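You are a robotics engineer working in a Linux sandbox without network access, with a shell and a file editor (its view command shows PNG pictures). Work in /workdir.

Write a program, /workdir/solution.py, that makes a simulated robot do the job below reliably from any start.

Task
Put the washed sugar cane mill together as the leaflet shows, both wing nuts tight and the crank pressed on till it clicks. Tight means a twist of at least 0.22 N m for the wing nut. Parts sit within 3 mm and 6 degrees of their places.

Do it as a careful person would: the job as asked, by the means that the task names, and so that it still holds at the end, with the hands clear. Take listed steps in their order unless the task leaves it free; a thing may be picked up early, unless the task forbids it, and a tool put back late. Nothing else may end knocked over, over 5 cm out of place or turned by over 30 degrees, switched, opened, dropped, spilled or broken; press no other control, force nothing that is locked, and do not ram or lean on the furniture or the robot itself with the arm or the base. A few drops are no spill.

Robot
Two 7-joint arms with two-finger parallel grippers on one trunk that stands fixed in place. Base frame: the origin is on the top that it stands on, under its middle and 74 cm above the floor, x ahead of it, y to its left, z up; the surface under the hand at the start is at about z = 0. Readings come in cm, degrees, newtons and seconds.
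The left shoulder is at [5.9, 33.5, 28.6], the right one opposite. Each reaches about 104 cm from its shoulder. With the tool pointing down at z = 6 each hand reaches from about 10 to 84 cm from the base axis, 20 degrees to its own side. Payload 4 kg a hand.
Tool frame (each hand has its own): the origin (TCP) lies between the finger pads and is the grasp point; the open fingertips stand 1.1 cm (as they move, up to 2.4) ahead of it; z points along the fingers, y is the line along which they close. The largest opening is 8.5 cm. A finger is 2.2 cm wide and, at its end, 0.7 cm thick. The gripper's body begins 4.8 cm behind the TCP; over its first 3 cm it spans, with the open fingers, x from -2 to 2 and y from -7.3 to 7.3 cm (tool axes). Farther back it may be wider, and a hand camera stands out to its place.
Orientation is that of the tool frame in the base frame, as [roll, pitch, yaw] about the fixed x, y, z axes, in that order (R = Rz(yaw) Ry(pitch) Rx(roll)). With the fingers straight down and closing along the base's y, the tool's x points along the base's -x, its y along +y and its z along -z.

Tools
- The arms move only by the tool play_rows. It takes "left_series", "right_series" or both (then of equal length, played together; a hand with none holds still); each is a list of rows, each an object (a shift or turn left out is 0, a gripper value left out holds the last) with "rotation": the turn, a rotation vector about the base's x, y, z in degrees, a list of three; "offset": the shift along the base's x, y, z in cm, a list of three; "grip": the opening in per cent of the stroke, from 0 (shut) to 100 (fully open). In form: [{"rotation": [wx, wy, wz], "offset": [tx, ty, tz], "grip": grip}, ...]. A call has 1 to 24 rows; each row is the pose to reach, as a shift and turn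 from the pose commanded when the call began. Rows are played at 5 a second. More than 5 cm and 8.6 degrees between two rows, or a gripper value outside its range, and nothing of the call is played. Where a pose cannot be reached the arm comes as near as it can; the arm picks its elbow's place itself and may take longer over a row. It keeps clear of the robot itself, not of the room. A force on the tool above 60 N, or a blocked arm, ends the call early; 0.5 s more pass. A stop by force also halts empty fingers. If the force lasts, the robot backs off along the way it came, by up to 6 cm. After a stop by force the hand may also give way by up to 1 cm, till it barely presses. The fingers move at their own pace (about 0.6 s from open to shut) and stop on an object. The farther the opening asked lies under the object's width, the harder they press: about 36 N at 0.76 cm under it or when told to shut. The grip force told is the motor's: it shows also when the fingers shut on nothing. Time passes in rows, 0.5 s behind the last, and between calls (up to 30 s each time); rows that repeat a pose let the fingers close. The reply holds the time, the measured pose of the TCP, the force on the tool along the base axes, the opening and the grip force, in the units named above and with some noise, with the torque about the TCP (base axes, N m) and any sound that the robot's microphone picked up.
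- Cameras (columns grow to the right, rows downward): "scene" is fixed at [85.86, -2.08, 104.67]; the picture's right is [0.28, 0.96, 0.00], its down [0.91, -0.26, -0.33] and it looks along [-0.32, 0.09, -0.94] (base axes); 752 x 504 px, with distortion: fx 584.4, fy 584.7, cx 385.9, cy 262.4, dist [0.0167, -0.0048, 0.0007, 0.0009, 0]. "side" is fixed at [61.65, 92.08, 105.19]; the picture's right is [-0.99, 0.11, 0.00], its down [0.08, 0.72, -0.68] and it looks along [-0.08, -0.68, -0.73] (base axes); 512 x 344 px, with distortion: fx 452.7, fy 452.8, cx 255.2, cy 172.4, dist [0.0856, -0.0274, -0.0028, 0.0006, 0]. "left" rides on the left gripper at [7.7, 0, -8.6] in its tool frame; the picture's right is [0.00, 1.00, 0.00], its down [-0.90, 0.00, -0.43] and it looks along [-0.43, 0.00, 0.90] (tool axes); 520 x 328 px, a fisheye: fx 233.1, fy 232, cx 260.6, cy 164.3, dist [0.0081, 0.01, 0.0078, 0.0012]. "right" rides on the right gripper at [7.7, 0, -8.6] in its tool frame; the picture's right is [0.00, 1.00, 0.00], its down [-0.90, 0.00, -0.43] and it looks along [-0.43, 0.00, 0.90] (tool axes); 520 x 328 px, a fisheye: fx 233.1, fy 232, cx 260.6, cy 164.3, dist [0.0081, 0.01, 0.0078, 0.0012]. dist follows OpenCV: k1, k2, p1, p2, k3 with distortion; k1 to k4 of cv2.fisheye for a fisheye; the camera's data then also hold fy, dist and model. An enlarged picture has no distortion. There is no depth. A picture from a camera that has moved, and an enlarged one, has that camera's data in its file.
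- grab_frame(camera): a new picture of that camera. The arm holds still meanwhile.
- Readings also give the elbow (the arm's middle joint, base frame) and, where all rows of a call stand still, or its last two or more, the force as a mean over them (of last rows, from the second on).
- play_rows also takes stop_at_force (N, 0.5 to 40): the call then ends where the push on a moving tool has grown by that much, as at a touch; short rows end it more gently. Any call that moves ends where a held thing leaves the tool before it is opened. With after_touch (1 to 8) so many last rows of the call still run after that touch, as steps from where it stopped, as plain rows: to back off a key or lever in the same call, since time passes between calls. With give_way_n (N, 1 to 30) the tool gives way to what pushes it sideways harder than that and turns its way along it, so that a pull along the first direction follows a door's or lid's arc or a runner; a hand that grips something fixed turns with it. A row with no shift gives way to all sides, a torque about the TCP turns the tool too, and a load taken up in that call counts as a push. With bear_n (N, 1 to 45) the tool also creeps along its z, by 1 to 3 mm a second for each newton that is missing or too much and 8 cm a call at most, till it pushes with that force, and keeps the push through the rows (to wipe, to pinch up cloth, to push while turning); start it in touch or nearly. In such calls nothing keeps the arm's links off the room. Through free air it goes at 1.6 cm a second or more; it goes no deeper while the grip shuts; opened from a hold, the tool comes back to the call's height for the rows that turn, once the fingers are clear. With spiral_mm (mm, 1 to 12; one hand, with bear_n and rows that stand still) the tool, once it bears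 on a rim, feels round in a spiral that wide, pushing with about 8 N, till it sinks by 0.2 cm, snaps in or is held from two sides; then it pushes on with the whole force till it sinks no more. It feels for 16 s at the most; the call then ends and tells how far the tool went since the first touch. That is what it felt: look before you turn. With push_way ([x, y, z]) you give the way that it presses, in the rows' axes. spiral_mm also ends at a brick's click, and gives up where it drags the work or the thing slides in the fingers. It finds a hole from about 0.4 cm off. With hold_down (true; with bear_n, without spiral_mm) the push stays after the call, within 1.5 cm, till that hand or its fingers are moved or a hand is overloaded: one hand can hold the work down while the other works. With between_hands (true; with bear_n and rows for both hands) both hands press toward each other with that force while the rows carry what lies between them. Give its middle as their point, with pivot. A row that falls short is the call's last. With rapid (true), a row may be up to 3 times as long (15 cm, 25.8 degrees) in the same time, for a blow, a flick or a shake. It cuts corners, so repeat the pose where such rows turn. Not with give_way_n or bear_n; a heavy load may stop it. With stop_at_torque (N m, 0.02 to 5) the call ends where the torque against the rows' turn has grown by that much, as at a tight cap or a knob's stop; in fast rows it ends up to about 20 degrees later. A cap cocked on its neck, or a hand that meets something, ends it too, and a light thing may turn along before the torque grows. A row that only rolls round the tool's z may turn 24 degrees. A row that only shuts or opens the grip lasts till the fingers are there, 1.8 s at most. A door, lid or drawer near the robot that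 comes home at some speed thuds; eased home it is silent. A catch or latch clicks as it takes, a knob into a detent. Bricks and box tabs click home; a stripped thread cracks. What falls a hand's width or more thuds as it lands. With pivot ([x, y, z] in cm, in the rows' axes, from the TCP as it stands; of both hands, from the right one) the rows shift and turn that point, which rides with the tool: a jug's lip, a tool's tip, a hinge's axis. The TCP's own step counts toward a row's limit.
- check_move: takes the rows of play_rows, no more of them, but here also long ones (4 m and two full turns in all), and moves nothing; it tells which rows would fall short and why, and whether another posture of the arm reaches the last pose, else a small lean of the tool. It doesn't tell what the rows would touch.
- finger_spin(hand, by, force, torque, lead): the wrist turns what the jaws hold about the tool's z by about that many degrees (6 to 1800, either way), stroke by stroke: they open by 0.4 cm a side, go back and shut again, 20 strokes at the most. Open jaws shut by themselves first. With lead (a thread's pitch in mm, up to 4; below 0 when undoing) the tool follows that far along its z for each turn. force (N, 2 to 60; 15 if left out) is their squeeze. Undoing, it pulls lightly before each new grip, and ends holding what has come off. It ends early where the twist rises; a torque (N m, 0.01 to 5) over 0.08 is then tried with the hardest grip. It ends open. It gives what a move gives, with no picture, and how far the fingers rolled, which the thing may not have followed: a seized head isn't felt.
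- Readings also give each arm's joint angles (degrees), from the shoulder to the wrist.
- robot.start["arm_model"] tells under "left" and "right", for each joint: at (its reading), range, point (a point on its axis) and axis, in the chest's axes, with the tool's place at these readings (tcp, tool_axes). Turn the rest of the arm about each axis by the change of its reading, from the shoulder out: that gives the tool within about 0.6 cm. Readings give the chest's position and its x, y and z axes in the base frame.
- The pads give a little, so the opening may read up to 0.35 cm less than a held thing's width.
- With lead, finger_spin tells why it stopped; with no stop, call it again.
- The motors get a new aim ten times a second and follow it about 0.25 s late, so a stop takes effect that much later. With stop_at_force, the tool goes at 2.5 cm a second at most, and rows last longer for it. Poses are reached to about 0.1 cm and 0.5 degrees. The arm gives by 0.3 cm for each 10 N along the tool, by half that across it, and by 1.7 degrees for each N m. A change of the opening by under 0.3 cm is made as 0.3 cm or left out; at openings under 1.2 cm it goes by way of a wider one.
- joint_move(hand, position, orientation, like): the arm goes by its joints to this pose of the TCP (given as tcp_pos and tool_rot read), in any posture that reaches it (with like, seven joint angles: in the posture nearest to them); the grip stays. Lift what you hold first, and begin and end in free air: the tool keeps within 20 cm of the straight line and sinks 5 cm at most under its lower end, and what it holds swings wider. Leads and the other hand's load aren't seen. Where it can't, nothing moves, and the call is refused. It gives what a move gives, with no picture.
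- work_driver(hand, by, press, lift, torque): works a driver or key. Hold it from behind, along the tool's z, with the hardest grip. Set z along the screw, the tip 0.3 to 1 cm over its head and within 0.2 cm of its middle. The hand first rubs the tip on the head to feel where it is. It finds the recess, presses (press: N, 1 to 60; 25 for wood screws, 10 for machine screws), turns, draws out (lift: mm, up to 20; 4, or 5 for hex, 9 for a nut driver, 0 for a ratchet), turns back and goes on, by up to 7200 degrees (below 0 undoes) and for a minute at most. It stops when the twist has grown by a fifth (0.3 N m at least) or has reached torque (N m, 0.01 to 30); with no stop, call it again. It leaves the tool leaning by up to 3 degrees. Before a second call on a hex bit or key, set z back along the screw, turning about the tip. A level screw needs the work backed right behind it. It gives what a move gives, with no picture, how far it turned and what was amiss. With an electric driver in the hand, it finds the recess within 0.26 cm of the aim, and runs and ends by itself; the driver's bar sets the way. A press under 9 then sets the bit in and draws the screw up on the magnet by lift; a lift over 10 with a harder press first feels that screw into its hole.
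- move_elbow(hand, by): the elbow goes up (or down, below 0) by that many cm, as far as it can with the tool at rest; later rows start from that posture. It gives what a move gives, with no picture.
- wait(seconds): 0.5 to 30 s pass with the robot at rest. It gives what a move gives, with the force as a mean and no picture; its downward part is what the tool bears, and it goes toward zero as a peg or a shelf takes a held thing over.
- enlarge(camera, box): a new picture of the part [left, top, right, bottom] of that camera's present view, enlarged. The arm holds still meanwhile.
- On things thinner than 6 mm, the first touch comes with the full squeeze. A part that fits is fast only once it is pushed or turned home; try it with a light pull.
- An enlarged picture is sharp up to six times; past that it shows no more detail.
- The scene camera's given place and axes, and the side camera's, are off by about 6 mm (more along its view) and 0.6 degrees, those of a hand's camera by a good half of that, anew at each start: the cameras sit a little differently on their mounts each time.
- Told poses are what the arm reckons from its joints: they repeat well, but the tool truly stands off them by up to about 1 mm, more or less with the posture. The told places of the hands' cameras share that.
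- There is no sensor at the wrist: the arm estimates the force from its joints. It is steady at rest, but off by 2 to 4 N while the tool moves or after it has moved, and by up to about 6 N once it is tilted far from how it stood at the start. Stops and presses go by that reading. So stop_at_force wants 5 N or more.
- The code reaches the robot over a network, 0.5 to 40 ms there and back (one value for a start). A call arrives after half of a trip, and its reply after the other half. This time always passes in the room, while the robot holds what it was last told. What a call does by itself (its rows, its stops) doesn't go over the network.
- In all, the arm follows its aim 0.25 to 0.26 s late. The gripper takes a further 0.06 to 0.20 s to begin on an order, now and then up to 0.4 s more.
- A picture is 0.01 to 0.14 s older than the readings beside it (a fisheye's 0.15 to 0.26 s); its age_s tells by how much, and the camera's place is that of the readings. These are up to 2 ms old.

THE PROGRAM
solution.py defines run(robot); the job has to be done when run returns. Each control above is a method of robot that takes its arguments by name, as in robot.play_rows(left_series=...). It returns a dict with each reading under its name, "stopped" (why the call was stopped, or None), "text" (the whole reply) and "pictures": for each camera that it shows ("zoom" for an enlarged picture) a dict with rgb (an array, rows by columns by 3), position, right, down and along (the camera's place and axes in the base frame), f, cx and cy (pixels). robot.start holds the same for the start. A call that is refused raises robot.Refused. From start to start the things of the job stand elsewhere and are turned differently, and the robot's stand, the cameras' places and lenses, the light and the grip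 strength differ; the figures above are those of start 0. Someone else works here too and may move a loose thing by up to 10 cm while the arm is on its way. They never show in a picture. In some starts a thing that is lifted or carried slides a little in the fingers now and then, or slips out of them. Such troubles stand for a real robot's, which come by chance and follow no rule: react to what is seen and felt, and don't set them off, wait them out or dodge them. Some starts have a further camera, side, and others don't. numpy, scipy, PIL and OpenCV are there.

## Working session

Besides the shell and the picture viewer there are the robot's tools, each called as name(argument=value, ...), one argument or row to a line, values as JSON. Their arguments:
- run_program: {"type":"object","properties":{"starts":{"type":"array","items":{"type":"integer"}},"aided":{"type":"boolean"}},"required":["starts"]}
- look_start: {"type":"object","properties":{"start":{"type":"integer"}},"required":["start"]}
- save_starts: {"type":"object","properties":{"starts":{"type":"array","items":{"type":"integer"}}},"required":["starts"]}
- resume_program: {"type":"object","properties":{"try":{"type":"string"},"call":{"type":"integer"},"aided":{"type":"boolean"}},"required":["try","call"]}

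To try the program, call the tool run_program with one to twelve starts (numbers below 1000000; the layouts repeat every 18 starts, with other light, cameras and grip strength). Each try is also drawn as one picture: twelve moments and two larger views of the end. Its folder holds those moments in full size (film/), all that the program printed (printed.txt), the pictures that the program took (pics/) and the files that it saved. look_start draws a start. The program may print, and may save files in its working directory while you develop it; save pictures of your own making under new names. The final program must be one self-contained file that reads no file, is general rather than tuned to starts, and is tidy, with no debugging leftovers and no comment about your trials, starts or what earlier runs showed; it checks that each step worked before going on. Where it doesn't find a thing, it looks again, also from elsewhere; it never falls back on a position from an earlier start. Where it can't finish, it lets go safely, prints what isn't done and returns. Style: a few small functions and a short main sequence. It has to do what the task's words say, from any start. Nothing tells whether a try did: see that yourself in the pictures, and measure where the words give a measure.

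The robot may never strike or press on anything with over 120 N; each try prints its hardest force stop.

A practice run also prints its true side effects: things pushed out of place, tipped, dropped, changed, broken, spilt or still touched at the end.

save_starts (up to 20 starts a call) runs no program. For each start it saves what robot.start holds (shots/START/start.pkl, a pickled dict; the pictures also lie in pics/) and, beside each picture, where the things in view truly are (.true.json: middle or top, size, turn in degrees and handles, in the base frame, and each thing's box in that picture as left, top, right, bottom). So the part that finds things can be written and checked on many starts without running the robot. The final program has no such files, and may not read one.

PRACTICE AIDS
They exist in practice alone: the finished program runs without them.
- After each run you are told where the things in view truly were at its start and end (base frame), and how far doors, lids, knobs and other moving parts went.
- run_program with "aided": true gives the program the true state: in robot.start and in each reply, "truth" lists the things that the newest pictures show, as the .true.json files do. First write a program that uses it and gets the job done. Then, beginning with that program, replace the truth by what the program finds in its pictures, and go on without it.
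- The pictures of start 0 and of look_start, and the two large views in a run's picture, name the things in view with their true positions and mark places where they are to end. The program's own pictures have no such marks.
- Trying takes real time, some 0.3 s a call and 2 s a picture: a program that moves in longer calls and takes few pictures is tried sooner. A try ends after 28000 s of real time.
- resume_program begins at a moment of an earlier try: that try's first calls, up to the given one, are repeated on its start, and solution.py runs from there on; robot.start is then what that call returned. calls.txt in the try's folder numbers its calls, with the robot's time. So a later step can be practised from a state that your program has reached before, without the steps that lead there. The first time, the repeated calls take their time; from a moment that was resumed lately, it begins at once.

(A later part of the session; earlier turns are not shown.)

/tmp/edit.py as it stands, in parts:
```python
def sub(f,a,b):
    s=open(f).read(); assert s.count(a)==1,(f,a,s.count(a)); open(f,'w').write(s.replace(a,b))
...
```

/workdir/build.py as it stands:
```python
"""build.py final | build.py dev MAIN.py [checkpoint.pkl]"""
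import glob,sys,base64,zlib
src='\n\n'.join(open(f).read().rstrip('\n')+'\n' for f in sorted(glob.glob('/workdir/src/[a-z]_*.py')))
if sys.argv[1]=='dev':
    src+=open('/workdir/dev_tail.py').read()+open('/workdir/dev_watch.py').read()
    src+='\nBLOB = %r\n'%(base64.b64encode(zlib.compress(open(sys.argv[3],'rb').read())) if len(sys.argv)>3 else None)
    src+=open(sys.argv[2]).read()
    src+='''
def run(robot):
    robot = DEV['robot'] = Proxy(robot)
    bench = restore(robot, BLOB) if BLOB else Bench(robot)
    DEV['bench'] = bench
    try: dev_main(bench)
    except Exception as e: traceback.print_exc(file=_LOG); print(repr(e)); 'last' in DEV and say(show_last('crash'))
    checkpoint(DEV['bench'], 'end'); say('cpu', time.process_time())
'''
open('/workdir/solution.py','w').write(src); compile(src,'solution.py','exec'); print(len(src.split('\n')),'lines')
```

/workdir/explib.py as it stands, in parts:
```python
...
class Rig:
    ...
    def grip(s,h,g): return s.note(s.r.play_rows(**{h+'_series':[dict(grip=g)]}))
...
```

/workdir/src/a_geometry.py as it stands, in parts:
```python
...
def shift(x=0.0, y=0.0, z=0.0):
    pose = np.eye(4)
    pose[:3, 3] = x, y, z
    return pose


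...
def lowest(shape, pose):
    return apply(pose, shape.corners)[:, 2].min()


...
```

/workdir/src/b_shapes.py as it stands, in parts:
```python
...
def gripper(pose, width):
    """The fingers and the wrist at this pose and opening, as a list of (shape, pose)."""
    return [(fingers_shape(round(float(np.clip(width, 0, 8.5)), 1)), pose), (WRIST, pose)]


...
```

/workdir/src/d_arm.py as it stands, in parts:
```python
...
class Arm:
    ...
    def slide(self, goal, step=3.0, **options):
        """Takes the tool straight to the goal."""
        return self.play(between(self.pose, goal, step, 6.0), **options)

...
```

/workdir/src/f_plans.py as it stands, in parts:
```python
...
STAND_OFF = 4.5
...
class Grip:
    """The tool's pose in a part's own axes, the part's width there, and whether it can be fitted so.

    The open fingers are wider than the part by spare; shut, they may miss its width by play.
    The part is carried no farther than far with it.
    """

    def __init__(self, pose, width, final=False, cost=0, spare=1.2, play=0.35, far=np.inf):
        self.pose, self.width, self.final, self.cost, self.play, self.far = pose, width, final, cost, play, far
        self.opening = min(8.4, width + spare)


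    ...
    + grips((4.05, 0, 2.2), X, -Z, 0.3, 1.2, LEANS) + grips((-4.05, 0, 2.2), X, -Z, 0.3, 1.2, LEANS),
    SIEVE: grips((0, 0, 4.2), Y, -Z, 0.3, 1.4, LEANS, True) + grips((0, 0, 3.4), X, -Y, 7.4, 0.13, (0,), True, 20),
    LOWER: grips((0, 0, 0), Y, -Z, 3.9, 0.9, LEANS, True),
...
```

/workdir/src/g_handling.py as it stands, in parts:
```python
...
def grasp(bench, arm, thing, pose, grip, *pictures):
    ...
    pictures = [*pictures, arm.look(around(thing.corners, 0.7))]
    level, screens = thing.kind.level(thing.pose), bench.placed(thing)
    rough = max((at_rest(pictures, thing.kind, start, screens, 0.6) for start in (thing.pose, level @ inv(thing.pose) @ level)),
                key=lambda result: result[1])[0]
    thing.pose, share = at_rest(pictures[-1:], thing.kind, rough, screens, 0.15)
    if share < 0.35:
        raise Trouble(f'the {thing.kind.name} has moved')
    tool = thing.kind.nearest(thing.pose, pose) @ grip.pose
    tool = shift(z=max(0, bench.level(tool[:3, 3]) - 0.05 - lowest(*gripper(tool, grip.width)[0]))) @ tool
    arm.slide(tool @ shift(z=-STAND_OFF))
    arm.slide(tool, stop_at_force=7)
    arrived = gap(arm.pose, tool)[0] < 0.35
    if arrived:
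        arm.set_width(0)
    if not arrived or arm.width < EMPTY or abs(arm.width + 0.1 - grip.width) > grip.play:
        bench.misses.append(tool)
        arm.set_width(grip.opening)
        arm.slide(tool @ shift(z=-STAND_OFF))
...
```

```bash
cd /workdir && cat dev_tail.py dev_watch.py m_all.py m_drop.py sum.sh lg.sh; ls runs | tail -40
```

```text
# ================================================================ DEV HARNESS
import pickle, time, sys, io, os, base64, traceback, zlib
DEV = dict(n=0, fig=0, t0=time.time(), truth={})
_G = globals()
import types
sys.modules['sol'] = _m = types.ModuleType('sol')
for _n in ('Bench', 'Arm', 'Thing', 'Grip'):
    if _n in _G: _G[_n].__module__ = 'sol'; setattr(_m, _n, _G[_n])
_LOG = open('log.txt', 'w') if __name__ != 'offline' else sys.stdout
class _P(pickle.Pickler):
    def persistent_id(self, o):
        if isinstance(o, Kind): return ('kind', [k for k, v in _G.items() if v is o][0])
        if isinstance(o, Shape):
            for k, v in _G.items():
                if v is o: return ('shape', k)
                if isinstance(v, Kind) and v.shape is o: return ('kshape', k)
            return ('fingers', round(float(o.solids[1][:, 1].min() * 2), 1))
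        if isinstance(o, Proxy): return ('robot', '')
        if isinstance(o, Picture): return ('pic', (o.data, o.mount, o.screens))
class _U(pickle.Unpickler):
    def persistent_load(self, p):
        t, k = p
        if t in ('kind', 'shape'): return _G[k]
        if t == 'kshape': return _G[k].shape
        if t == 'fingers': return fingers_shape(k)
        if t == 'pic': return Picture(*k)
        return DEV.get('robot')
    def find_class(self, m, n):
        return _G[n] if n in ('Bench', 'Arm', 'Thing', 'Grip') else super().find_class(m, n)
def dumps(o):
    b = io.BytesIO(); _P(b).dump(o); return b.getvalue()
def loads(b): return _U(io.BytesIO(b)).load()
def say(*a): print(f"[{DEV['n']} {time.time()-DEV['t0']:.0f}s]", *a, file=_LOG, flush=True)
def six(p): return np.r_[p[:3, 3].round(2), rotvec_of(p).round(1)].tolist()
class Proxy:
    def __init__(self, robot):
        self.r, self.start, self.Refused = robot, robot.start, robot.Refused
        self.note(robot.start)
    def note(self, r):
        for t in r.get('truth') or []: DEV['truth'].setdefault(t['name'], {})[tuple(t['centre'])] = (DEV['n'], t)
    def __getattr__(self, name):
        def f(**k):
            try: r = getattr(self.r, name)(**k)
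            except self.Refused as e:
                say('REFUSED', name, e); raise
            DEV['n'] += 1; self.note(r)
            extra = [l for l in r['text'].split('\n') if l and not l.startswith(('left_', 'right_', 'left joints', 'right joints', 'time_s', 'chest', 'truth'))] if name not in ('enlarge', 'grab_frame') else []
            if r['stopped'] or extra: say('   ', name, ' '.join(extra).replace('the force on the tool changed by as much as was asked; the commanded pose now lies on the row\'s line, as far along as the tool got', 'FORCE')[:600])
            return r
        return f
def dev_overlay(pic, items):
    im = np.ascontiguousarray(pic.data['rgb'].copy())
    for shape, pose, screens in items:
        for p in pic.edges(shape, pose, screens)[1]:
            u, v = p.round().astype(int); im[v, u] = (255, 0, 0)
    return im
def dev_save(tag, ims):
    DEV['fig'] += 1
    cv2.imwrite(f"d{DEV['n']:04d}_{DEV['fig']:03d}_{tag}.jpg", np.hstack(ims)[..., ::-1], [cv2.IMWRITE_JPEG_QUALITY, 92])
def dev_truth(thing):
    names = [n for n in DEV['truth'] if thing.kind.name.split()[-1] in n and thing.kind.name.split()[0] in n]
    c = [v for n in names for v in DEV['truth'][n].values()]
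    if not c: return ''
    n, t = min(c, key=lambda v: np.linalg.norm(thing.middle - v[1]['centre']))
    return f"err {(thing.middle - t['centre']).round(2).tolist()} yaw {np.degrees(np.arctan2(thing.pose[1,0],thing.pose[0,0])):.1f}/{t['yaw']} tilt {tilt_of(thing.pose[:3,2],Z):.1f}/{t['tilt']} (call {n})"
def checkpoint(bench, tag):
    open(f"ck_{DEV['n']:04d}_{tag}.pkl", 'wb').write(dumps((bench, {k: v for k, v in bench.robot.start.items()}, DEV['n'])))
    say('CHECKPOINT', tag)
def restore(robot, blob):
    DEV['robot'] = robot
    now = robot.start
    bench, start, DEV['n'] = loads(zlib.decompress(base64.b64decode(blob)))
    robot.start = start
    bench.left.readings.update({k: v for k, v in now.items() if k.startswith(('left_', 'right_'))})
    return bench
def watch(name, after=None, before=None):
    if name not in _G: return
    f = _G[name]
    def g(*a, **k):
        if before: before(*a, **k)
        r = f(*a, **k)
        if after: after(r, *a, **k)
        return r
    g.__name__ = name
    _G[name] = g
watch('calibrate', lambda r, bench, arm: say('calibrated', arm.side, six(arm.mount), dev_truth(bench.frame)))
_fit = fit
def fit(scene, spread, reaches, start=0.0):
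    r = _fit(scene, spread, reaches, start)
    DEV['last'] = (scene, r)
    return r
def show_last(tag):
    scene, (numbers, shares) = DEV['last']
    ims = {}
    for pic, cam, shape, pose, screens in scene(numbers):
        ims.setdefault(id(pic), (pic, []))[1].append((shape, pic.pose @ inv(cam) @ pose, screens))
    ims = [dev_overlay(*v) for v in ims.values()]
    h = max(i.shape[0] for i in ims)
    dev_save(tag, [np.pad(i, ((0, h - i.shape[0]), (0, 0), (0, 0))) for i in ims])
    return np.round(shares, 2).tolist()
watch('calibrate', lambda r, bench, arm: say('   shares', show_last('cal')))
watch('sightings', lambda r, bench, picture, kind, *a: say('sightings', kind.name, [(round(float(m), 2), round(float(s), 2)) for m, s, p in r], dev_truth(Thing(kind, r[0][2])) if r else ''))
def _added(r, bench, picture, kind, *a):
    t = bench.things[-1]
    if kind is SIEVE:
        say('final', [(t.kind.name, dev_truth(t)) for t in bench.things])
        dev_save('survey', [cv2.resize(dev_overlay(picture, [(t.shape, t.pose, []) for t in bench.things]), None, fx=1, fy=1)])
watch('add_best', _added)
watch('add_leaflet', lambda r, bench, p: say('leaflet', dev_truth(bench.things[-1])))
def _refined(r, pictures, shape, pose, spread, screens, doubt, pivot=None):
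    caller = sys._getframe(2).f_code.co_name
    if caller == 'at_rest': caller = sys._getframe(3).f_code.co_name
    if caller == '<listcomp>': caller = 'sits'
    if caller == '<genexpr>': caller = sys._getframe(3).f_code.co_name.replace('see_', '')
    if caller == 'fit_held': return
    if caller in ('sightings', 'calibrate', 'add_leaflet'): return
    name = [v.name for v in _G.values() if isinstance(v, Kind) and v.shape is shape]
    pv = shift(*apply(pose, shape.centre)) if pivot is None else pivot
    d = six(inv(pv) @ r[0] @ inv(pose) @ pv)
    ims = [dev_overlay(p, [(shape, r[0], screens)]) for p in pictures]
    dev_save(caller, ims)
    kind = [v for v in _G.values() if isinstance(v, Kind) and v.shape is shape]
    say('  ', caller, name, 'moved', d, 'share', round(r[1], 2), 'fig', DEV['fig'], dev_truth(Thing(kind[0], r[0])) if kind and shape is not FRAME.shape else '')
    open(f"f{DEV['fig']:03d}.pkl", 'wb').write(dumps((pictures, shape, pose, spread, screens, doubt, pivot, r)))
watch('refine', _refined)
watch('inspect', lambda r, bench, thing, spot: r and dev_save('inspect', [dev_overlay(r, [(thing.shape, thing.pose, [])])]))
watch('plan', lambda r, bench, thing, goal, fitters: say('plan', thing.kind.name, r[0].side, 'grip', (GRIPS[thing.kind]+[r[1].grip]).index(r[1].grip), 'final', r[2], 'pick', r[0].posture(r[1].start @ r[1].grip.pose).round().tolist(), 'put', r[0].posture(r[1].end @ r[1].grip.pose).round().tolist(), six(r[1].end)[:3]))
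watch('take', lambda r, bench, arm, thing, carry, first: say('taken', thing.kind.name, 'width', arm.width, 'force', arm.reading('gripper_force'), arm.reading('wrist_force').tolist(), 'in hand', six(arm.in_hand @ carry.grip.pose)))
_sw = Arm.set_width
def _set_width(self, w):
    _sw(self, w)
    if w == 0 and sys._getframe(1).f_code.co_name != 'tighten': say('   shut to', self.width, self.reading('wrist_force').tolist())
Arm.set_width = _set_width
watch('let_go', before=lambda bench, arm: arm.held and say('let go at', six(inv(DEV['bench'].frame.pose) @ arm.pose @ arm.in_hand), 'z', round((arm.pose @ arm.in_hand)[2, 3], 2), 'force', arm.reading('wrist_force').tolist()))
def dev_elbow(arm): return round(float(np.linalg.norm(arm.reading('elbow') - arm.links(arm.posture(arm.pose))[1][:3, 3])), 1)
def dev_state(arm, tag): say(tag, six(inv(DEV['bench'].frame.pose) @ arm.pose @ arm.in_hand), 'F', arm.reading('wrist_force').tolist(), 'T', arm.reading('wrist_torque').tolist(), 'w', arm.width, 'roll', arm.posture(arm.pose).round()[5], 'elbow', dev_elbow(arm), arm.readings['time_s'])
watch('seen_in', lambda r, bench, thing, seat, pic: r[0] is not None or say('PRINT NOT SITTING', thing.kind.name))
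watch('is_tight', lambda r, arm: dev_state(arm, f'tight {r}'), lambda arm: dev_state(arm, 'stopped'))

def print(*a, **k): say('PRINT', *a) if 'file' not in k else __import__('builtins').print(*a, **k)
watch('bear', lambda r, arm, way, force: dev_state(arm, f'bear {force} went {r:.2f}'))
watch('hold_mill', lambda r, bench, arm: say('holder', arm.posture(arm.pose).round().tolist(), arm.reading('wrist_force').tolist()))
watch('add_best', lambda r, bench, picture, kind: say('merit', kind.name, round(float(r), 2)))
_cnt = {}
watch('fit_part', lambda r, bench, thing: checkpoint(bench, thing.kind.name.split()[-1]))
watch('tighten', lambda r, bench, thing: checkpoint(bench, 'tight'))
watch('survey', lambda r, bench: checkpoint(bench, 'survey'))

def dev_true(thing, where):
    names = [n for n in DEV['truth'] if thing.kind.name.split()[-1] in n and thing.kind.name.split()[0] in n]
    c = [v for n in names for v in DEV['truth'][n].values() if v[0] == DEV['n']]
    return min(c, key=lambda v: np.linalg.norm(where - v[1]['centre']))[1] if c else None
def _heldwatch(f):
  def g(bench, arm, picture):
    thing, before = arm.held, arm.in_hand
    t = dev_true(thing, thing.kind.middle(arm.pose @ before))
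    try: f(bench, arm, picture)
    finally:
        dev_save('held', [dev_overlay(picture, [(thing.shape, arm.pose @ arm.bias @ arm.in_hand, bench.placed())])])
        open(f"h{DEV['fig']:03d}.pkl", 'wb').write(dumps((picture, thing.kind, arm.pose, before, arm.width, bench.placed(), t, (), DEV.get('takes', 0))))
        d = inv(arm.pose)[:3, :3] @ (thing.kind.middle(arm.pose @ arm.in_hand) - t['centre']) if t else np.zeros(3)
        say('   held', thing.kind.name, 'moved', six(arm.in_hand @ inv(before))[3:], (thing.kind.middle(arm.in_hand) - thing.kind.middle(before)).round(2).tolist(), 'fig', DEV['fig'], 'toolerr', d.round(2).tolist(), 'bias', round(arm.bias[2, 3], 2), dev_truth(thing))
  return g
see_held, see_gripped = _heldwatch(see_held), _heldwatch(see_gripped)
def _track(name):
    for arm in (DEV['bench'].arms if 'bench' in DEV else []):
        key = 'track' + arm.side
        if not arm.held or arm.held.seat is not None: DEV.pop(key, 0); continue
        t = dev_true(arm.held, arm.held.kind.middle(arm.pose @ arm.in_hand))
        if t:
            c = apply(inv(arm.pose), t['centre'])
            if key in DEV and np.linalg.norm(c - DEV[key]) > 0.2:
                say('SLIDE', arm.held.kind.name, (c - DEV[key]).round(2).tolist(), 'down in tool', (-arm.pose[2, :3]).round(1).tolist(), 'at', arm.pose[:3, 3].round().tolist(), t['yaw'], t['tilt'], sys._getframe(4).f_code.co_name); DEV[key] = c
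            DEV.setdefault(key, c)
_call = Arm.call
def _c(self, control, **k):
    r = _call(self, control, **k); _track(control); return r
Arm.call = _c
watch('take', before=lambda *a: DEV.update(takes=DEV.get('takes', 0) + 1))
_run = run
def dev_main(bench):
    if not BLOB:
        init = Bench.__init__
        def keep(self, robot): init(self, robot); DEV['bench'] = self
        Bench.__init__ = keep
        return _run(bench.robot)
    for kind in SEATS:
        for thing in bench.all_of(kind):
            if thing.seat is None: attempt(bench, 5, fit_part, thing)
            if kind is NUT and thing.seat[2, 3] > NUT_HOME + 0.01: attempt(bench, 2, tighten, thing)
    for arm in bench.arms:
        attempt(bench, 2, park, arm)
    say('ALL DONE')
CHANCE = 0.55
def dev_main(bench):
    robot = bench.robot
    rng = np.random.default_rng(int(1000 * abs(sum(robot.start['left_tcp_pos']))) + SEED)
    done = set()
    def armed(bench, arm):
        DEV['drop'] = None
        if sys._getframe(2).f_code.co_name == 'take' and arm.held not in done and rng.random() < CHANCE:
            DEV['drop'] = [arm, int(rng.integers(2, 32))]
    watch('lift', before=armed)
    watch('let_go', before=lambda b, a: DEV.update(drop=None))
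    real = robot.__getattr__('play_rows')
    def play_rows(**k):
        d = DEV.get('drop')
        if not d or not d[0].held or d[0].side + '_series' not in k or len(k) > 2 or 'stop_at_force' in k: return real(**k)
        arm, rows = d[0], k[d[0].side + '_series']
        if d[1] >= len(rows):
            d[1] -= len(rows); return real(**k)
        rows = [dict(r) for r in rows]; at = min(d[1], 17); thing = arm.held
        rows += [dict(rows[-1]) for _ in range(at + 7 - len(rows))]
        for j, r in enumerate(rows):
            r['grip'] = min(100, (arm.width + 1.0) / 0.085) if at <= j < at + 4 else 0
        DEV['drop'] = None; done.add(thing)
        where = arm.pose[:3, 3] + rows[min(at + 1, len(rows) - 1)]['offset']
        real(**{**k, arm.side + '_series': rows}); r = robot.wait(seconds=2)
        t = None
        for cam in ('scene', arm.side, 'side'):
            if t is None and cam in robot.start['pictures']:
                robot.grab_frame(camera=cam); t = dev_true(thing, where)
        say('PRINT DROP', thing.kind.name, 'from', where.round().tolist(), 'to', t and (t['centre'], 'in frame', apply(inv(bench.frame.pose), t['centre']).round(1).tolist(), t['tilt']), 'w', r[arm.side + '_gripper_width'])
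        return r
    robot.play_rows = play_rows
    spots = table_spots
    _G['table_spots'] = lambda b, step, *a, **k: [] if step == 26 else spots(b, step, *a, **k)
    if not BLOB:
        for doubtful in attempt(bench, 3, survey):
            attempt(bench, 2, locate, doubtful)
    for kind in SEATS:
        for thing in bench.all_of(kind):
            try:
                if thing.seat is None: attempt(bench, 4, fit_part, thing)
                if kind is NUT and TIGHTEN and thing.seat[2, 3] > NUT_HOME + 0.01: attempt(bench, 2, tighten, thing)
            except Trouble as e:
                say('PRINT GIVEN UP', kind.name, e); checkpoint(bench, 'lost')
                thing.pose = NOWHERE
                if kind is PAN: bench.things.remove(bench.all_of(SIEVE)[0])
    for arm in bench.arms:
        withdraw(bench, arm)
SEED, TIGHTEN = 0, False
#!/bin/bash
for d in runs/$1_start*; do echo "== ${d#runs/} $(tail -1 $d/calls.txt | cut -d' ' -f1-3)"; grep "PRINT\|Traceback\|Error\|REFUSED\|SLIDE" $d/log.txt | sed 's/, /,/g; s/PRINT //' | cut -c1-${2:-130} | head -${3:-14}; done
#!/bin/bash
grep -v "final \[\|^ *[~^]*$" runs/$1*/log.txt | sed 's/, /,/g' | cut -c1-${2:-220}
029_start38
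030_start39
030_start40
030_start41
030_start42
030_start43
030_start44
030_start45
030_start46
030_start47
031_start48
031_start49
031_start50
031_start51
031_start52
031_start53
031_start54
031_start55
031_start56
032_start57
032_start58
032_start59
032_start60
032_start61
032_start62
032_start63
032_start64
032_start65
033_start54
033_start55
033_start58
033_start63
034_start54
034_start55
034_start57
034_start58
034_start59
034_start63
035_start54
036_start54
```

```bash
cd /workdir && cat /tmp/edit.py 2>/dev/null || echo missing; cat > /tmp/e1.py <<'EOF'
import sys; sys.path.insert(0,'/tmp')
from edit import *
sub('src/f_plans.py','''    The part is carried no farther than far with it.
    """

    def __init__(self, pose, width, final=False, cost=0, spare=1.2, play=0.35, far=np.inf):
        self.pose, self.width, self.final, self.cost, self.play, self.far = pose, width, final, cost, play, far
        self.opening = min(8.4, width + spare)
''','''    The part is carried no farther than far with it. The fingertips aim deeper by press, so as to graze the table.
    """

    def __init__(self, pose, width, final=False, cost=0, spare=1.2, play=0.35, far=np.inf, press=0.0):
        self.pose, self.width, self.final, self.cost, self.play, self.far = pose, width, final, cost, play, far
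        self.opening, self.press = min(8.4, width + spare), press
''')
sub('src/f_plans.py',"7.4, 0.13, (0,), True, 20)","7.4, 0.13, (0,), True, 20, press=0.3)")
sub('src/g_handling.py',"lowest(*gripper(tool, grip.width)[0]))) @ tool\n    arm.slide(tool @ shift(z=-STAND_OFF))","lowest(*gripper(tool, grip.width)[0])) - grip.press) @ tool\n    arm.slide(tool @ shift(z=-STAND_OFF))")
EOF
python3 /tmp/e1.py && python3 build.py dev m_all.py
```

```text
def sub(f,a,b):
    s=open(f).read(); assert s.count(a)==1,(f,a,s.count(a)); open(f,'w').write(s.replace(a,b))
def between_(f,a,b,new):
    s=open(f).read(); i=s.index(a); j=s.index(b,i) if b else len(s); open(f,'w').write(s[:i]+new+s[j:])
1933 lines
```

run_program(
  starts=[66,67,68,69,70,71,72,73,74],
  aided=true,
)

```text
start 66: the program ran to its end; ended at 1296 s after 814 calls; force stops 0; side effects: none; picture: runs/037_start66/film.png
truly, at the start (base frame, cm): blue mill frame middle [49.6, -1.3, 7.6], turned 153.0 degrees; juice pan middle [80.3, -29.3, 1.7], turned -129.0 degrees; sieve plate middle [66.5, -11.7, 2.9], turned 139.0 degrees; grooved lower roller middle [22.6, 16.3, 2.8], turned -136.0 degrees; fluted drive roller middle [16.3, 12.0, 2.8], turned -135.0 degrees; brass bearing block middle [73.4, -16.6, 2.4], turned 47.0 degrees; brass bearing block middle [59.2, -14.7, 2.4], turned 139.0 degrees; blue top plate middle [59.7, -29.9, 1.6], turned 176.0 degrees; wing nut middle [28.7, 28.3, 1.6], turned 76.0 degrees; wing nut middle [23.7, 32.2, 1.6], turned -52.0 degrees; mill crank middle [33.1, 22.2, 2.1], turned -135.0 degrees; cane mill leaflet middle [27.9, -27.5, 13.3], turned 129.0 degrees; long dark parts board middle [24.4, 19.5, 0.8], turned 135.0 degrees;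 wide dark parts board middle [65.7, -21.0, 0.9], turned 139.0 degrees
truly, at the end (base frame, cm): blue mill frame middle [49.6, -1.3, 7.6], turned 154.0 degrees; juice pan middle [49.6, -1.0, 2.5], turned 154.0 degrees; sieve plate middle [51.1, 2.2, 3.9], turned 154.0 degrees; grooved lower roller middle [47.9, -4.6, 6.4], turned 63.0 degrees; fluted drive roller middle [46.8, -4.0, 10.6], turned 64.0 degrees; brass bearing block middle [43.3, -2.3, 8.5], turned 154.0 degrees; brass bearing block middle [52.6, -6.9, 8.5], turned 154.0 degrees; blue top plate middle [47.9, -4.6, 12.6], turned 153.0 degrees; wing nut middle [44.1, -0.6, 14.9], turned -68.0 degrees; wing nut middle [51.7, -8.7, 14.9], turned 100.0 degrees; mill crank middle [37.6, 0.9, 6.8], turned 63.0 degrees

start 67: the program ran to its end; ended at 2353 s after 1207 calls; force stops 0; side effects: mill nut0 on the floor; picture: runs/037_start67/film.png
truly, at the start (base frame, cm): blue mill frame middle [46.5, -3.4, 7.6], turned 110.0 degrees; juice pan middle [79.0, -22.4, 1.9], turned -22.0 degrees; sieve plate middle [66.6, -11.4, 2.9], turned 136.0 degrees; grooved lower roller middle [26.0, 17.1, 2.8], turned -144.0 degrees; fluted drive roller middle [19.2, 13.7, 2.8], turned -143.0 degrees; brass bearing block middle [69.2, -17.8, 2.4], turned 162.0 degrees; brass bearing block middle [63.0, -15.4, 2.4], turned 42.0 degrees; blue top plate middle [54.3, -23.4, 1.6], turned 72.0 degrees; wing nut middle [23.9, 27.4, 1.6], turned -138.0 degrees; wing nut middle [21.3, 36.2, 0.8], turned 116.0 degrees; mill crank middle [37.2, 21.5, 2.1], turned -143.0 degrees; cane mill leaflet middle [23.4, -24.4, 13.3], turned 138.0 degrees; long dark parts board middle [28.2, 20.0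, 0.8], turned 127.0 degrees; wide dark parts board middle [65.4, -20.6, 0.9], turned 136.0 degrees
truly, at the end (base frame, cm): blue mill frame middle [46.5, -3.4, 7.6], turned 110.0 degrees; juice pan middle [46.7, -3.4, 2.5], turned 110.0 degrees; sieve plate middle [50.0, -2.2, 3.9], turned -70.0 degrees; grooved lower roller middle [42.9, -4.7, 6.4], turned 20.0 degrees; fluted drive roller middle [42.4, -3.4, 10.6], turned -159.0 degrees; brass bearing block middle [44.7, -9.6, 8.5], turned 110.0 degrees; brass bearing block middle [41.1, 0.3, 8.5], turned 110.0 degrees; blue top plate middle [43.0, -4.7, 12.6], turned 110.0 degrees; wing nut middle [33.2, 14.3, -72.9], turned 80.0 degrees; wing nut middle [21.3, 36.2, 0.8], turned 116.0 degrees; mill crank middle [37.1, 21.4, 2.1], turned -143.0 degrees

start 68: the program ran to its end; ended at 1093 s after 673 calls; force stops 0; side effects: none; picture: runs/037_start68/film.png
truly, at the start (base frame, cm): blue mill frame middle [45.5, 0.8, 7.6], turned 112.0 degrees; juice pan middle [41.6, -40.6, 1.8], turned -47.0 degrees; sieve plate middle [53.5, -22.0, 2.9], turned 86.0 degrees; grooved lower roller middle [45.2, 29.9, 2.8], turned -180.0 degrees; fluted drive roller middle [37.6, 30.9, 2.8], turned -179.0 degrees; brass bearing block middle [55.3, -34.0, 2.4], turned -171.0 degrees; brass bearing block middle [50.9, -17.1, 2.4], turned -155.0 degrees; blue top plate middle [35.0, -25.8, 1.6], turned -4.0 degrees; wing nut middle [52.2, 38.8, 1.9], turned 93.0 degrees; wing nut middle [53.8, 43.5, 0.8], turned 27.0 degrees; mill crank middle [56.9, 27.4, 2.1], turned -177.0 degrees; long dark parts board middle [48.6, 31.1, 0.8], turned 93.0 degrees; wide dark parts board middle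 [45.6, -27.0, 0.9], turned 86.0 degrees; cane mill leaflet middle [16.5, 5.6, 13.3], turned 88.0 degrees
truly, at the end (base frame, cm): blue mill frame middle [45.5, 0.7, 7.6], turned 112.0 degrees; juice pan middle [45.7, 0.9, 2.5], turned 112.0 degrees; sieve plate middle [49.0, 2.1, 3.9], turned 112.0 degrees; grooved lower roller middle [42.0, -0.7, 6.4], turned -157.0 degrees; fluted drive roller middle [41.6, 0.6, 10.6], turned 22.0 degrees; brass bearing block middle [44.0, -5.5, 8.5], turned -68.0 degrees; brass bearing block middle [40.1, 4.2, 8.5], turned -68.0 degrees; blue top plate middle [42.0, -0.7, 12.6], turned 112.0 degrees; wing nut middle [42.2, -6.2, 14.9], turned -77.0 degrees; wing nut middle [41.8, 4.9, 14.9], turned 114.0 degrees; mill crank middle [38.0, 10.3, 6.8], turned 21.0 degrees

start 69: the program ran to its end; ended at 1179 s after 723 calls; force stops 0; side effects: none; picture: runs/037_start69/film.png
truly, at the start (base frame, cm): blue mill frame middle [49.2, -3.5, 7.6], turned 152.0 degrees; juice pan middle [73.5, -35.5, 1.8], turned 167.0 degrees; sieve plate middle [67.2, -13.4, 2.9], turned 135.0 degrees; grooved lower roller middle [25.3, 16.5, 2.8], turned -139.0 degrees; fluted drive roller middle [18.8, 12.5, 2.8], turned -138.0 degrees; brass bearing block middle [67.0, -18.2, 2.4], turned 29.0 degrees; brass bearing block middle [62.7, -12.8, 2.4], turned -156.0 degrees; blue top plate middle [56.6, -24.0, 2.0], turned 135.0 degrees; wing nut middle [27.0, 30.8, 1.6], turned 46.0 degrees; wing nut middle [20.1, 39.8, 0.8], turned 58.0 degrees; mill crank middle [36.0, 21.8, 2.1], turned -138.0 degrees; cane mill leaflet middle [30.2, -28.8, 13.3], turned 130.0 degrees; long dark parts board middle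 [27.2, 19.5, 0.8], turned 132.0 degrees
truly, at the end (base frame, cm): blue mill frame middle [49.2, -3.5, 7.6], turned 152.0 degrees; juice pan middle [49.3, -3.2, 2.5], turned 152.0 degrees; sieve plate middle [51.0, -0.1, 3.9], turned 152.0 degrees; grooved lower roller middle [47.5, -6.8, 6.4], turned -118.0 degrees; fluted drive roller middle [46.3, -6.2, 10.6], turned 62.0 degrees; brass bearing block middle [42.9, -4.4, 8.5], turned 152.0 degrees; brass bearing block middle [52.1, -9.2, 8.5], turned -28.0 degrees; blue top plate middle [47.5, -6.9, 12.6], turned 152.0 degrees; wing nut middle [43.8, -2.7, 14.9], turned -71.0 degrees; wing nut middle [51.2, -10.9, 14.9], turned -68.0 degrees; mill crank middle [37.3, -1.0, 6.8], turned 62.0 degrees

start 70: the program ran to its end; ended at 2734 s after 1465 calls; force stops 0; side effects: none; picture: runs/037_start70/film.png
truly, at the start (base frame, cm): blue mill frame middle [51.9, 2.8, 7.6], turned 109.0 degrees; juice pan middle [58.8, -33.5, 1.9], turned -130.0 degrees; sieve plate middle [59.8, -17.5, 2.9], turned 95.0 degrees; grooved lower roller middle [47.2, 37.4, 2.8], turned 170.0 degrees; fluted drive roller middle [39.9, 39.6, 2.8], turned 172.0 degrees; brass bearing block middle [56.8, -20.3, 2.4], turned 26.0 degrees; brass bearing block middle [51.3, -13.2, 2.4], turned -11.0 degrees; blue top plate middle [44.9, -18.7, 2.0], turned 95.0 degrees; wing nut middle [54.3, 44.2, 1.5], turned -157.0 degrees; wing nut middle [54.2, 49.0, 1.6], turned 125.0 degrees; mill crank middle [58.4, 33.0, 2.1], turned 174.0 degrees; cane mill leaflet middle [19.9, 2.1, 13.3], turned 80.0 degrees; wide dark parts board middle [52.8, -23.6, 0.9], turned 95.0 degrees; long dark parts board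 middle [50.8, 38.0, 0.8], turned 84.0 degrees
truly, at the end (base frame, cm): blue mill frame middle [51.9, 2.8, 7.6], turned 109.0 degrees; juice pan middle [52.3, 2.9, 2.5], turned 109.0 degrees; sieve plate middle [55.6, 4.0, 3.9], turned -71.0 degrees; grooved lower roller middle [48.4, 1.6, 6.4], turned -161.0 degrees; fluted drive roller middle [47.9, 2.9, 10.6], turned 19.0 degrees; brass bearing block middle [46.6, 6.5, 8.5], turned -71.0 degrees; brass bearing block middle [50.0, -3.3, 8.5], turned 109.0 degrees; blue top plate middle [48.3, 1.5, 12.6], turned 109.0 degrees; wing nut middle [54.3, 44.2, 1.5], turned -157.0 degrees; wing nut middle [54.1, 49.6, 1.4], turned 135.0 degrees; mill crank middle [58.4, 33.0, 2.1], turned 174.0 degrees

start 71: the program ran to its end; ended at 1633 s after 945 calls; force stops 0; side effects: none; picture: runs/037_start71/film.png
truly, at the start (base frame, cm): blue mill frame middle [49.1, -1.3, 7.6], turned 126.0 degrees; juice pan middle [77.4, -31.1, 1.8], turned 146.0 degrees; sieve plate middle [67.2, -13.4, 2.9], turned 135.0 degrees; grooved lower roller middle [26.0, 15.6, 2.8], turned -127.0 degrees; fluted drive roller middle [20.4, 10.4, 2.8], turned -126.0 degrees; brass bearing block middle [68.7, -27.4, 2.4], turned -155.0 degrees; brass bearing block middle [52.0, -13.2, 0.9], turned 175.0 degrees; blue top plate middle [55.2, -25.7, 1.6], turned -103.0 degrees; wing nut middle [24.9, 25.4, 1.6], turned 86.0 degrees; wing nut middle [30.5, 31.5, 1.6], turned 7.0 degrees; mill crank middle [35.4, 23.1, 2.1], turned -126.0 degrees; long dark parts board middle [27.3, 19.0, 0.8], turned 144.0 degrees; cane mill leaflet middle [27.7, -27.8, 13.3], turned 143.0 degrees
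truly, at the end (base frame, cm): blue mill frame middle [49.1, -1.3, 7.6], turned 126.0 degrees; juice pan middle [49.3, -1.1, 2.5], turned 126.0 degrees; sieve plate middle [52.2, 0.9, 3.9], turned -54.0 degrees; grooved lower roller middle [46.1, -3.5, 6.4], turned 36.0 degrees; fluted drive roller middle [45.3, -2.4, 10.6], turned 36.0 degrees; brass bearing block middle [43.0, 0.7, 8.5], turned -54.0 degrees; brass bearing block middle [49.2, -7.7, 8.5], turned -54.0 degrees; blue top plate middle [46.0, -3.5, 12.6], turned -54.0 degrees; wing nut middle [44.5, 1.8, 14.9], turned -71.0 degrees; wing nut middle [47.6, -8.8, 14.9], turned -79.0 degrees; mill crank middle [39.5, 6.1, 6.8], turned 36.0 degrees

start 72: the program ran to its end; ended at 1277 s after 777 calls; force stops 0; side effects: none; picture: runs/037_start72/film.png
truly, at the start (base frame, cm): blue mill frame middle [46.1, -0.7, 7.6], turned 117.0 degrees; juice pan middle [74.0, -26.2, 1.9], turned -133.0 degrees; sieve plate middle [67.2, -13.4, 2.9], turned 135.0 degrees; grooved lower roller middle [24.7, 13.7, 2.8], turned -132.0 degrees; fluted drive roller middle [18.7, 9.0, 2.8], turned -131.0 degrees; brass bearing block middle [74.7, -16.9, 2.4], turned 35.0 degrees; brass bearing block middle [56.5, -15.2, 2.4], turned 155.0 degrees; blue top plate middle [54.3, -25.0, 1.6], turned 46.0 degrees; wing nut middle [25.3, 28.7, 1.6], turned 44.0 degrees; wing nut middle [30.7, 30.6, 1.6], turned 38.0 degrees; mill crank middle [34.7, 20.3, 2.1], turned -131.0 degrees; cane mill leaflet middle [22.2, -19.2, 13.3], turned 131.0 degrees; long dark parts board middle [26.2, 17.0, 0.8], turned 139.0 degrees
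truly, at the end (base frame, cm): blue mill frame middle [46.1, -0.7, 7.6], turned 117.0 degrees; juice pan middle [46.2, -0.5, 2.5], turned 117.0 degrees; sieve plate middle [49.3, 1.2, 3.9], turned -63.0 degrees; grooved lower roller middle [42.8, -2.4, 6.4], turned -153.0 degrees; fluted drive roller middle [42.1, -1.1, 10.6], turned 27.0 degrees; brass bearing block middle [40.4, 2.2, 8.5], turned 117.0 degrees; brass bearing block middle [45.1, -7.0, 8.5], turned 117.0 degrees; blue top plate middle [42.8, -2.4, 12.6], turned 117.0 degrees; wing nut middle [42.1, 3.1, 14.9], turned -124.0 degrees; wing nut middle [43.4, -7.9, 14.9], turned -82.0 degrees; mill crank middle [37.7, 8.3, 6.8], turned 26.0 degrees

start 73: the program ran to its end; ended at 1141 s after 705 calls; force stops 0; side effects: none; picture: runs/037_start73/film.png
truly, at the start (base frame, cm): blue mill frame middle [50.2, -3.2, 7.6], turned 69.0 degrees; juice pan middle [53.5, -44.1, 1.9], turned 177.0 degrees; sieve plate middle [58.4, -28.7, 2.9], turned 92.0 degrees; grooved lower roller middle [49.2, 26.4, 2.8], turned 171.0 degrees; fluted drive roller middle [41.8, 28.4, 2.8], turned 172.0 degrees; brass bearing block middle [61.2, -37.2, 2.4], turned 15.0 degrees; brass bearing block middle [54.4, -16.6, 1.6], turned 83.0 degrees; blue top plate middle [43.4, -29.1, 2.0], turned 92.0 degrees; wing nut middle [57.4, 34.2, 1.9], turned 85.0 degrees; wing nut middle [63.7, 39.0, 0.7], turned -145.0 degrees; mill crank middle [60.4, 22.2, 2.1], turned 175.0 degrees; long dark parts board middle [52.7, 27.1, 0.8], turned 85.0 degrees; wide dark parts board middle [51.1, -34.4, 0.9], turned 92.0 degrees; cane mill leaflet middle [20.6, 4.1, 13.3], turned 87.0 degrees
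truly, at the end (base frame, cm): blue mill frame middle [50.1, -3.3, 7.6], turned 69.0 degrees; juice pan middle [50.4, -3.4, 2.5], turned 69.0 degrees; sieve plate middle [53.7, -4.7, 3.9], turned 69.0 degrees; grooved lower roller middle [46.6, -1.9, 6.4], turned 159.0 degrees; fluted drive roller middle [47.1, -0.8, 10.6], turned -21.0 degrees; brass bearing block middle [48.4, 2.9, 8.5], turned 69.0 degrees; brass bearing block middle [44.7, -6.8, 8.5], turned 69.0 degrees; blue top plate middle [46.7, -1.9, 12.6], turned 69.0 degrees; wing nut middle [43.0, -6.1, 14.9], turned -89.0 degrees; wing nut middle [50.2, 2.2, 14.9], turned 127.0 degrees; mill crank middle [51.1, 8.8, 6.8], turned -21.0 degrees

start 74: the program ran to its end; ended at 1175 s after 726 calls; force stops 0; side effects: none; picture: runs/037_start74/film.png
truly, at the start (base frame, cm): blue mill frame middle [46.6, -2.5, 7.6], turned 128.0 degrees; juice pan middle [73.1, -34.9, 1.8], turned -59.0 degrees; sieve plate middle [67.2, -13.4, 2.9], turned 135.0 degrees; grooved lower roller middle [24.7, 17.3, 2.8], turned -135.0 degrees; fluted drive roller middle [18.5, 12.9, 2.8], turned -134.0 degrees; brass bearing block middle [71.3, -21.6, 2.4], turned 9.0 degrees; brass bearing block middle [56.8, -9.1, 1.6], turned -159.0 degrees; blue top plate middle [59.2, -28.5, 2.0], turned 91.0 degrees; wing nut middle [25.7, 29.9, 1.6], turned -60.0 degrees; wing nut middle [23.7, 37.7, 0.8], turned 111.0 degrees; mill crank middle [35.1, 23.3, 2.1], turned -134.0 degrees; cane mill leaflet middle [23.2, -23.1, 13.3], turned 129.0 degrees; long dark parts board middle [26.4, 20.5, 0.8], turned 136.0 degrees; wide dark parts board middle [65.8, -22.6, 0.9], turned 135.0 degrees
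truly, at the end (base frame, cm): blue mill frame middle [46.6, -2.6, 7.6], turned 128.0 degrees; juice pan middle [46.9, -2.4, 2.5], turned 129.0 degrees; sieve plate middle [49.6, -0.2, 3.9], turned 129.0 degrees; grooved lower roller middle [43.7, -5.0, 6.4], turned 38.0 degrees; fluted drive roller middle [42.9, -3.9, 10.6], turned 38.0 degrees; brass bearing block middle [40.4, -0.8, 8.5], turned -52.0 degrees; brass bearing block middle [46.9, -9.0, 8.5], turned 128.0 degrees; blue top plate middle [43.8, -4.9, 12.6], turned -52.0 degrees; wing nut middle [41.9, 0.4, 14.9], turned -78.0 degrees; wing nut middle [45.4, -10.1, 14.9], turned -87.0 degrees; mill crank middle [36.7, 4.5, 6.8], turned 38.0 degrees
truly, parts that move: brown carton left top flap turns from 90 (shut) to 0 (open) degrees: 0 at the start, 0 to 0 on the way, 0 at the end
```

```bash
cd /workdir && ./sum.sh 037 150 22
```

```text
== 037_start66 814 1295.9 s
[84 288s] SLIDE juice pan [-0.08,-0.05,0.2] down in tool [-0.0,0.0,1.0] at [53.0,6.0,20.0] 154.0 1 go
[119 320s] fit_part: the sieve has left the fingers
[377 578s] fit_part: the wing nut has left the fingers
[533 761s] fit_part: the wing nut has left the fingers
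[562 800s] fit_part: the wing nut is not between the fingers
[577 815s] fit_part: the wing nut is not between the fingers
[810 1125s] The mill is put together: both wing nuts are tight and the crank has clicked on.
== 037_start67 1207 2353.3 s
[94 303s] SLIDE juice pan [0.08,0.02,0.25] down in tool [0.0,0.0,1.0] at [54.0,-1.0,20.0] 110.0 2 go
[137 345s] SLIDE sieve [0.06,-0.01,0.47] down in tool [0.0,-0.0,1.0] at [50.0,-2.0,8.0] -70.0 0 ease_in
[139 356s] fit_part: the sieve does not go in
[234 445s] fit_part: the bearing block has left the fingers
[407 622s] fit_part: the wing nut has left the fingers
[552 920s] fit_part: the wing nut is not to be seen
[683 1172s] fit_part: the wing nut is not to be seen
[813 1404s] fit_part: the wing nut is not to be seen
[944 1630s] fit_part: the wing nut is not to be seen
[1074 1853s] fit_part: the wing nut is not to be seen
[1205 2084s] fit_part: the wing nut is not to be seen
[1205 2084s] Stopped,as fit_part has failed 7 times. Not done: fit_part (wing nut),tighten (wing nut),fit_part (wing nut),tighten (wing nut),fit_part 
== 037_start68 673 1093.0 s
[669 918s] The mill is put together: both wing nuts are tight and the crank has clicked on.
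== 037_start69 723 1178.6 s
[85 280s] SLIDE juice pan [0.03,-0.07,0.19] down in tool [0.0,-0.0,1.0] at [53.0,3.0,20.0] 152.0 1 go
[719 982s] The mill is put together: both wing nuts are tight and the crank has clicked on.
== 037_start70 1465 2734.5 s
[88 280s] SLIDE juice pan [-0.01,-0.12,0.2] down in tool [-0.0,-0.0,1.0] at [59.0,5.0,20.0] 109.0 1 go
[218 404s] fit_part: the bearing block has left the fingers
[268 451s] SLIDE bearing block [-0.03,0.05,0.28] down in tool [-0.0,0.0,1.0] at [47.0,6.0,21.0] -71.0 1 go
[523 880s] fit_part: the wing nut is not to be seen
[681 1190s] fit_part: the wing nut is not to be seen
[838 1426s] fit_part: the wing nut is not to be seen
[995 1676s] fit_part: the wing nut is not to be seen
[1150 1908s] fit_part: the wing nut is not to be seen
[1306 2165s] fit_part: the wing nut is not to be seen
[1463 2421s] fit_part: the wing nut is not to be seen
[1463 2421s] Stopped,as fit_part has failed 7 times. Not done: fit_part (wing nut),tighten (wing nut),fit_part (wing nut),tighten (wing nut),fit_part 
== 037_start71 945 1632.6 s
[81 283s] fit_part: something is in the way
[95 296s] fit_part: something is in the way
[113 313s] SLIDE juice pan [-0.1,-0.04,0.21] down in tool [-0.4,-0.0,0.9] at [55.0,4.0,20.0] 126.0 1 go
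[382 591s] fit_part: the right arm was stopped on its way
[417 638s] fit_part: the right arm was stopped on its way
[450 684s] fit_part: the right arm was stopped on its way
[483 736s] fit_part: the right arm was stopped on its way
[513 800s] fit_part: something is in the way
[941 1306s] The mill is put together: both wing nuts are tight and the crank has clicked on.
== 037_start72 777 1277.2 s
[87 281s] SLIDE juice pan [0.11,0.03,0.17] down in tool [0.0,0.0,1.0] at [53.0,3.0,20.0] 116.0 1 go
[194 406s] SLIDE bearing block [0.05,-0.02,0.23] down in tool [-0.0,-0.0,1.0] at [45.0,-7.0,21.0] 117.0 0 go
[223 433s] SLIDE bearing block [-0.07,-0.01,0.35] down in tool [-0.0,-0.0,1.0] at [40.0,2.0,21.0] 117.0 0 go
[315 525s] fit_part: the wing nut has left the fingers
[355 577s] SLIDE wing nut [-1.87,1.04,-3.51] down in tool [-0.9,-0.0,0.5] at [50.0,17.0,2.0] -44.0 19 set_down
[553 820s] fit_part: the wing nut is not between the fingers
[773 1070s] The mill is put together: both wing nuts are tight and the crank has clicked on.
== 037_start73 705 1140.9 s
[701 1017s] The mill is put together: both wing nuts are tight and the crank has clicked on.
== 037_start74 726 1174.6 s
[85 313s] SLIDE juice pan [0.16,-0.14,0.06] down in tool [-0.0,0.0,1.0] at [60.0,-8.0,24.0] 75.0 2 go
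[191 421s] SLIDE bearing block [-0.18,-0.08,0.04] down in tool [-0.0,0.0,1.0] at [40.0,-1.0,21.0] -52.0 0 go
[224 452s] SLIDE bearing block [-0.2,-0.0,-0.01] down in tool [-0.0,-0.0,1.0] at [47.0,-9.0,18.0] 128.0 0 line_up
[264 487s] NOT SITTING drive roller
[290 509s] SLIDE top plate [-0.12,0.16,0.08] down in tool [-0.0,0.0,1.0] at [44.0,-5.0,20.0] -52.0 1 go
[302 517s] NOT SITTING top plate
[722 997s] The mill is put together: both wing nuts are tight and the crank has clicked on.
```

```bash
cd /workdir && ./lg.sh 037_start67 260 | awk -F'[][ ]' '$2>=385 && $2<=425'; echo; ./lg.sh 037_start66 260 | awk -F'[][ ]' '$2>=355 && $2<=400';
```

```text
[385 601s] let go at [14.75,-7.31,0.76,91.7,-1.0,-29.6] z 0.79 force [-0.3,-0.1,2.1]
[395 609s] sightings wing nut [(2.82,0.82),(2.7,0.75),(1.72,0.4),(1.56,0.34),(1.55,0.36),(1.37,0.31)] err [-0.05,-0.01,0.0] yaw 90.3/90.0 tilt 90.6/90 (call 395)
[395 612s] plan wing nut left grip 2 final False pick [-24.0,45.0,98.0,-0.0,37.0,-24.0] put [5.0,71.0,73.0,-47.0,86.0,152.0] [49.75,13.44,0.35]
[400 616s]    <genexpr> ['wing nut'] moved [-0.01,-0.0,0.0,0.5,0.2,0.2] share 0.79 fig 98 err [-0.05,-0.02,0.01] yaw 90.6/90.0 tilt 90.7/90 (call 400)
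[400 616s]    <genexpr> ['wing nut'] moved [0.0,-0.02,0.01,4.2,0.4,-2.2] share 0.26 fig 99 err [-0.05,-0.04,0.01] yaw 87.5/90.0 tilt 91.1/90 (call 400)
[400 616s]    grasp ['wing nut'] moved [-0.04,-0.0,-0.07,0.9,-0.3,-0.2] share 0.85 fig 100 err [-0.1,-0.02,-0.07] yaw 90.3/90.0 tilt 90.5/90 (call 400)
[403 618s]    shut to 3.51 [1.3,-0.9,-0.5]
[404 618s] taken wing nut width 3.51 force 42.4 [-0.3,0.0,-2.0] in hand [0.0,-0.5,0.08,-18.8,0.0,0.0]
[406 621s]     move_elbow left hand out of reach,approached as far as the arm can: row 1
[407 622s]     play_rows stopped in row 5 (left hand): the held thing left the tool; the commanded pose is now the measured one
[407 622s] PRINT fit_part: the wing nut has left the fingers
[408 622s]     play_rows heard: thud,thud
[412 624s] sightings wing nut [] 
[417 630s] sightings wing nut [(1.02,0.36),(0.85,0.38),(0.84,0.49),(0.81,0.46),(0.71,0.32),(0.68,0.23)] err [-16.23,-6.18,-6.99] yaw 32.6/-27.0 tilt 49.0/55 (call 406)
[422 633s] sightings wing nut [] 

[358 560s] let go at [9.9,-15.95,0.17,-7.6,-38.4,-160.6] z 0.21 force [-0.5,-0.9,1.6]
[365 567s] sightings wing nut [(2.38,0.78),(1.5,0.4),(1.34,0.38),(1.3,0.31),(1.28,0.31),(1.16,0.28)] err [-0.02,0.02,0.01] yaw -9.9/-10.0 tilt 0.1/0 (call 365)
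[365 568s] plan wing nut left grip 0 final True pick [-20.0,40.0,106.0,0.0,34.0,-11.0] put [-41.0,33.0,85.0,0.0,62.0,-5.0] [44.08,-0.66,14.44]
[368 571s]     move_elbow left hand out of reach,approached as far as the arm can: row 1
[371 573s]    <genexpr> ['wing nut'] moved [0.01,0.0,-0.07,-0.3,-0.8,-0.0] share 0.7 fig 94 err [-0.01,0.02,-0.06] yaw -9.9/-10.0 tilt 0.8/0 (call 371)
[371 574s]    <genexpr> ['wing nut'] moved [0.01,0.0,-0.07,-0.3,-0.8,-0.0] share 0.7 fig 95 err [-0.01,0.02,-0.06] yaw -9.9/-10.0 tilt 0.8/0 (call 371)
[371 574s]    grasp ['wing nut'] moved [-0.01,-0.0,-0.02,-0.2,-0.2,0.1] share 0.7 fig 96 err [-0.02,0.02,-0.08] yaw -9.8/-10.0 tilt 1.0/0 (call 371)
[374 576s]    shut to 0.38 [-0.5,-0.4,1.0]
[376 577s]    held wing nut moved [-0.0,-0.0,-0.0] [-0.11,-0.0,-0.0] fig 97 toolerr [-0.11,0.04,0.19] bias 0.2 err [-0.0,-0.05,-0.19] yaw -9.5/-9.0 tilt 1.2/0 (call 376)
[377 578s]     play_rows stopped in row 4 (left hand): the held thing left the tool; the commanded pose is now the measured one
[377 578s] PRINT fit_part: the wing nut has left the fingers
[382 583s] sightings wing nut [(2.44,0.77),(1.89,0.6),(1.54,0.43),(1.38,0.35),(0.99,0.23),(0.83,0.26)] err [0.02,-0.03,-0.0] yaw 169.7/-10.0 tilt 0.3/0 (call 382)
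[382 585s] plan wing nut left grip 0 final True pick [-21.0,40.0,106.0,0.0,34.0,-11.0] put [-41.0,33.0,85.0,0.0,62.0,-5.0] [44.08,-0.66,14.44]
[387 589s]    <genexpr> ['wing nut'] moved [-0.01,-0.0,-0.05,0.1,0.5,0.2] share 0.7 fig 99 err [0.01,-0.03,-0.05] yaw 169.8/-10.0 tilt 0.6/0 (call 387)
[387 591s]    <genexpr> ['wing nut'] moved [-0.01,-0.0,-0.05,0.1,0.5,0.2] share 0.7 fig 100 err [0.01,-0.03,-0.05] yaw 169.8/-10.0 tilt 0.6/0 (call 387)
[387 591s]    grasp ['wing nut'] moved [-0.03,0.0,-0.07,-0.1,0.2,-0.1] share 0.72 fig 101 err [-0.02,-0.03,-0.11] yaw 169.7/-10.0 tilt 0.8/0 (call 387)
[390 592s]    shut to 0.38 [-0.7,-1.0,0.5]
[392 594s]    held wing nut moved [-0.0,0.0,-0.0] [-0.0,-0.01,0.0] fig 102 toolerr [-0.01,0.04,0.1] bias -0.01 err [-0.02,-0.04,-0.1] yaw -10.4/-10.0 tilt 0.9/1 (call 392)
[393 595s] taken wing nut width 0.38 force 31.5 [-0.6,-1.7,-0.7] in hand [-0.0,-0.01,0.0,-0.0,0.0,-0.0]
[397 598s]    see_frame ['frame'] moved [0.0,0.07,0.0,0.0,-0.0,-0.1] share 0.84 fig 103 
[397 599s]    held wing nut moved [-0.0,-0.0,-0.0] [-0.0,-0.01,-0.0] fig 104 toolerr [-0.03,-0.02,0.16] bias -0.01 err [-0.01,0.03,-0.16] yaw -36.5/-37.0 tilt 0.3/1 (call 397)
[400 600s]    see_frame ['frame'] moved [-0.02,-0.02,-0.0,0.0,-0.0,-0.0] share 0.87 fig 105 
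[400 601s]    held wing nut moved [-0.0,-0.0,-0.0] [-0.0,-0.0,0.0] fig 106 toolerr [-0.03,-0.05,0.15] bias -0.01 err [0.0,0.06,-0.05] yaw -36.5/-37.0 tilt 0.4/1 (call 398)
```

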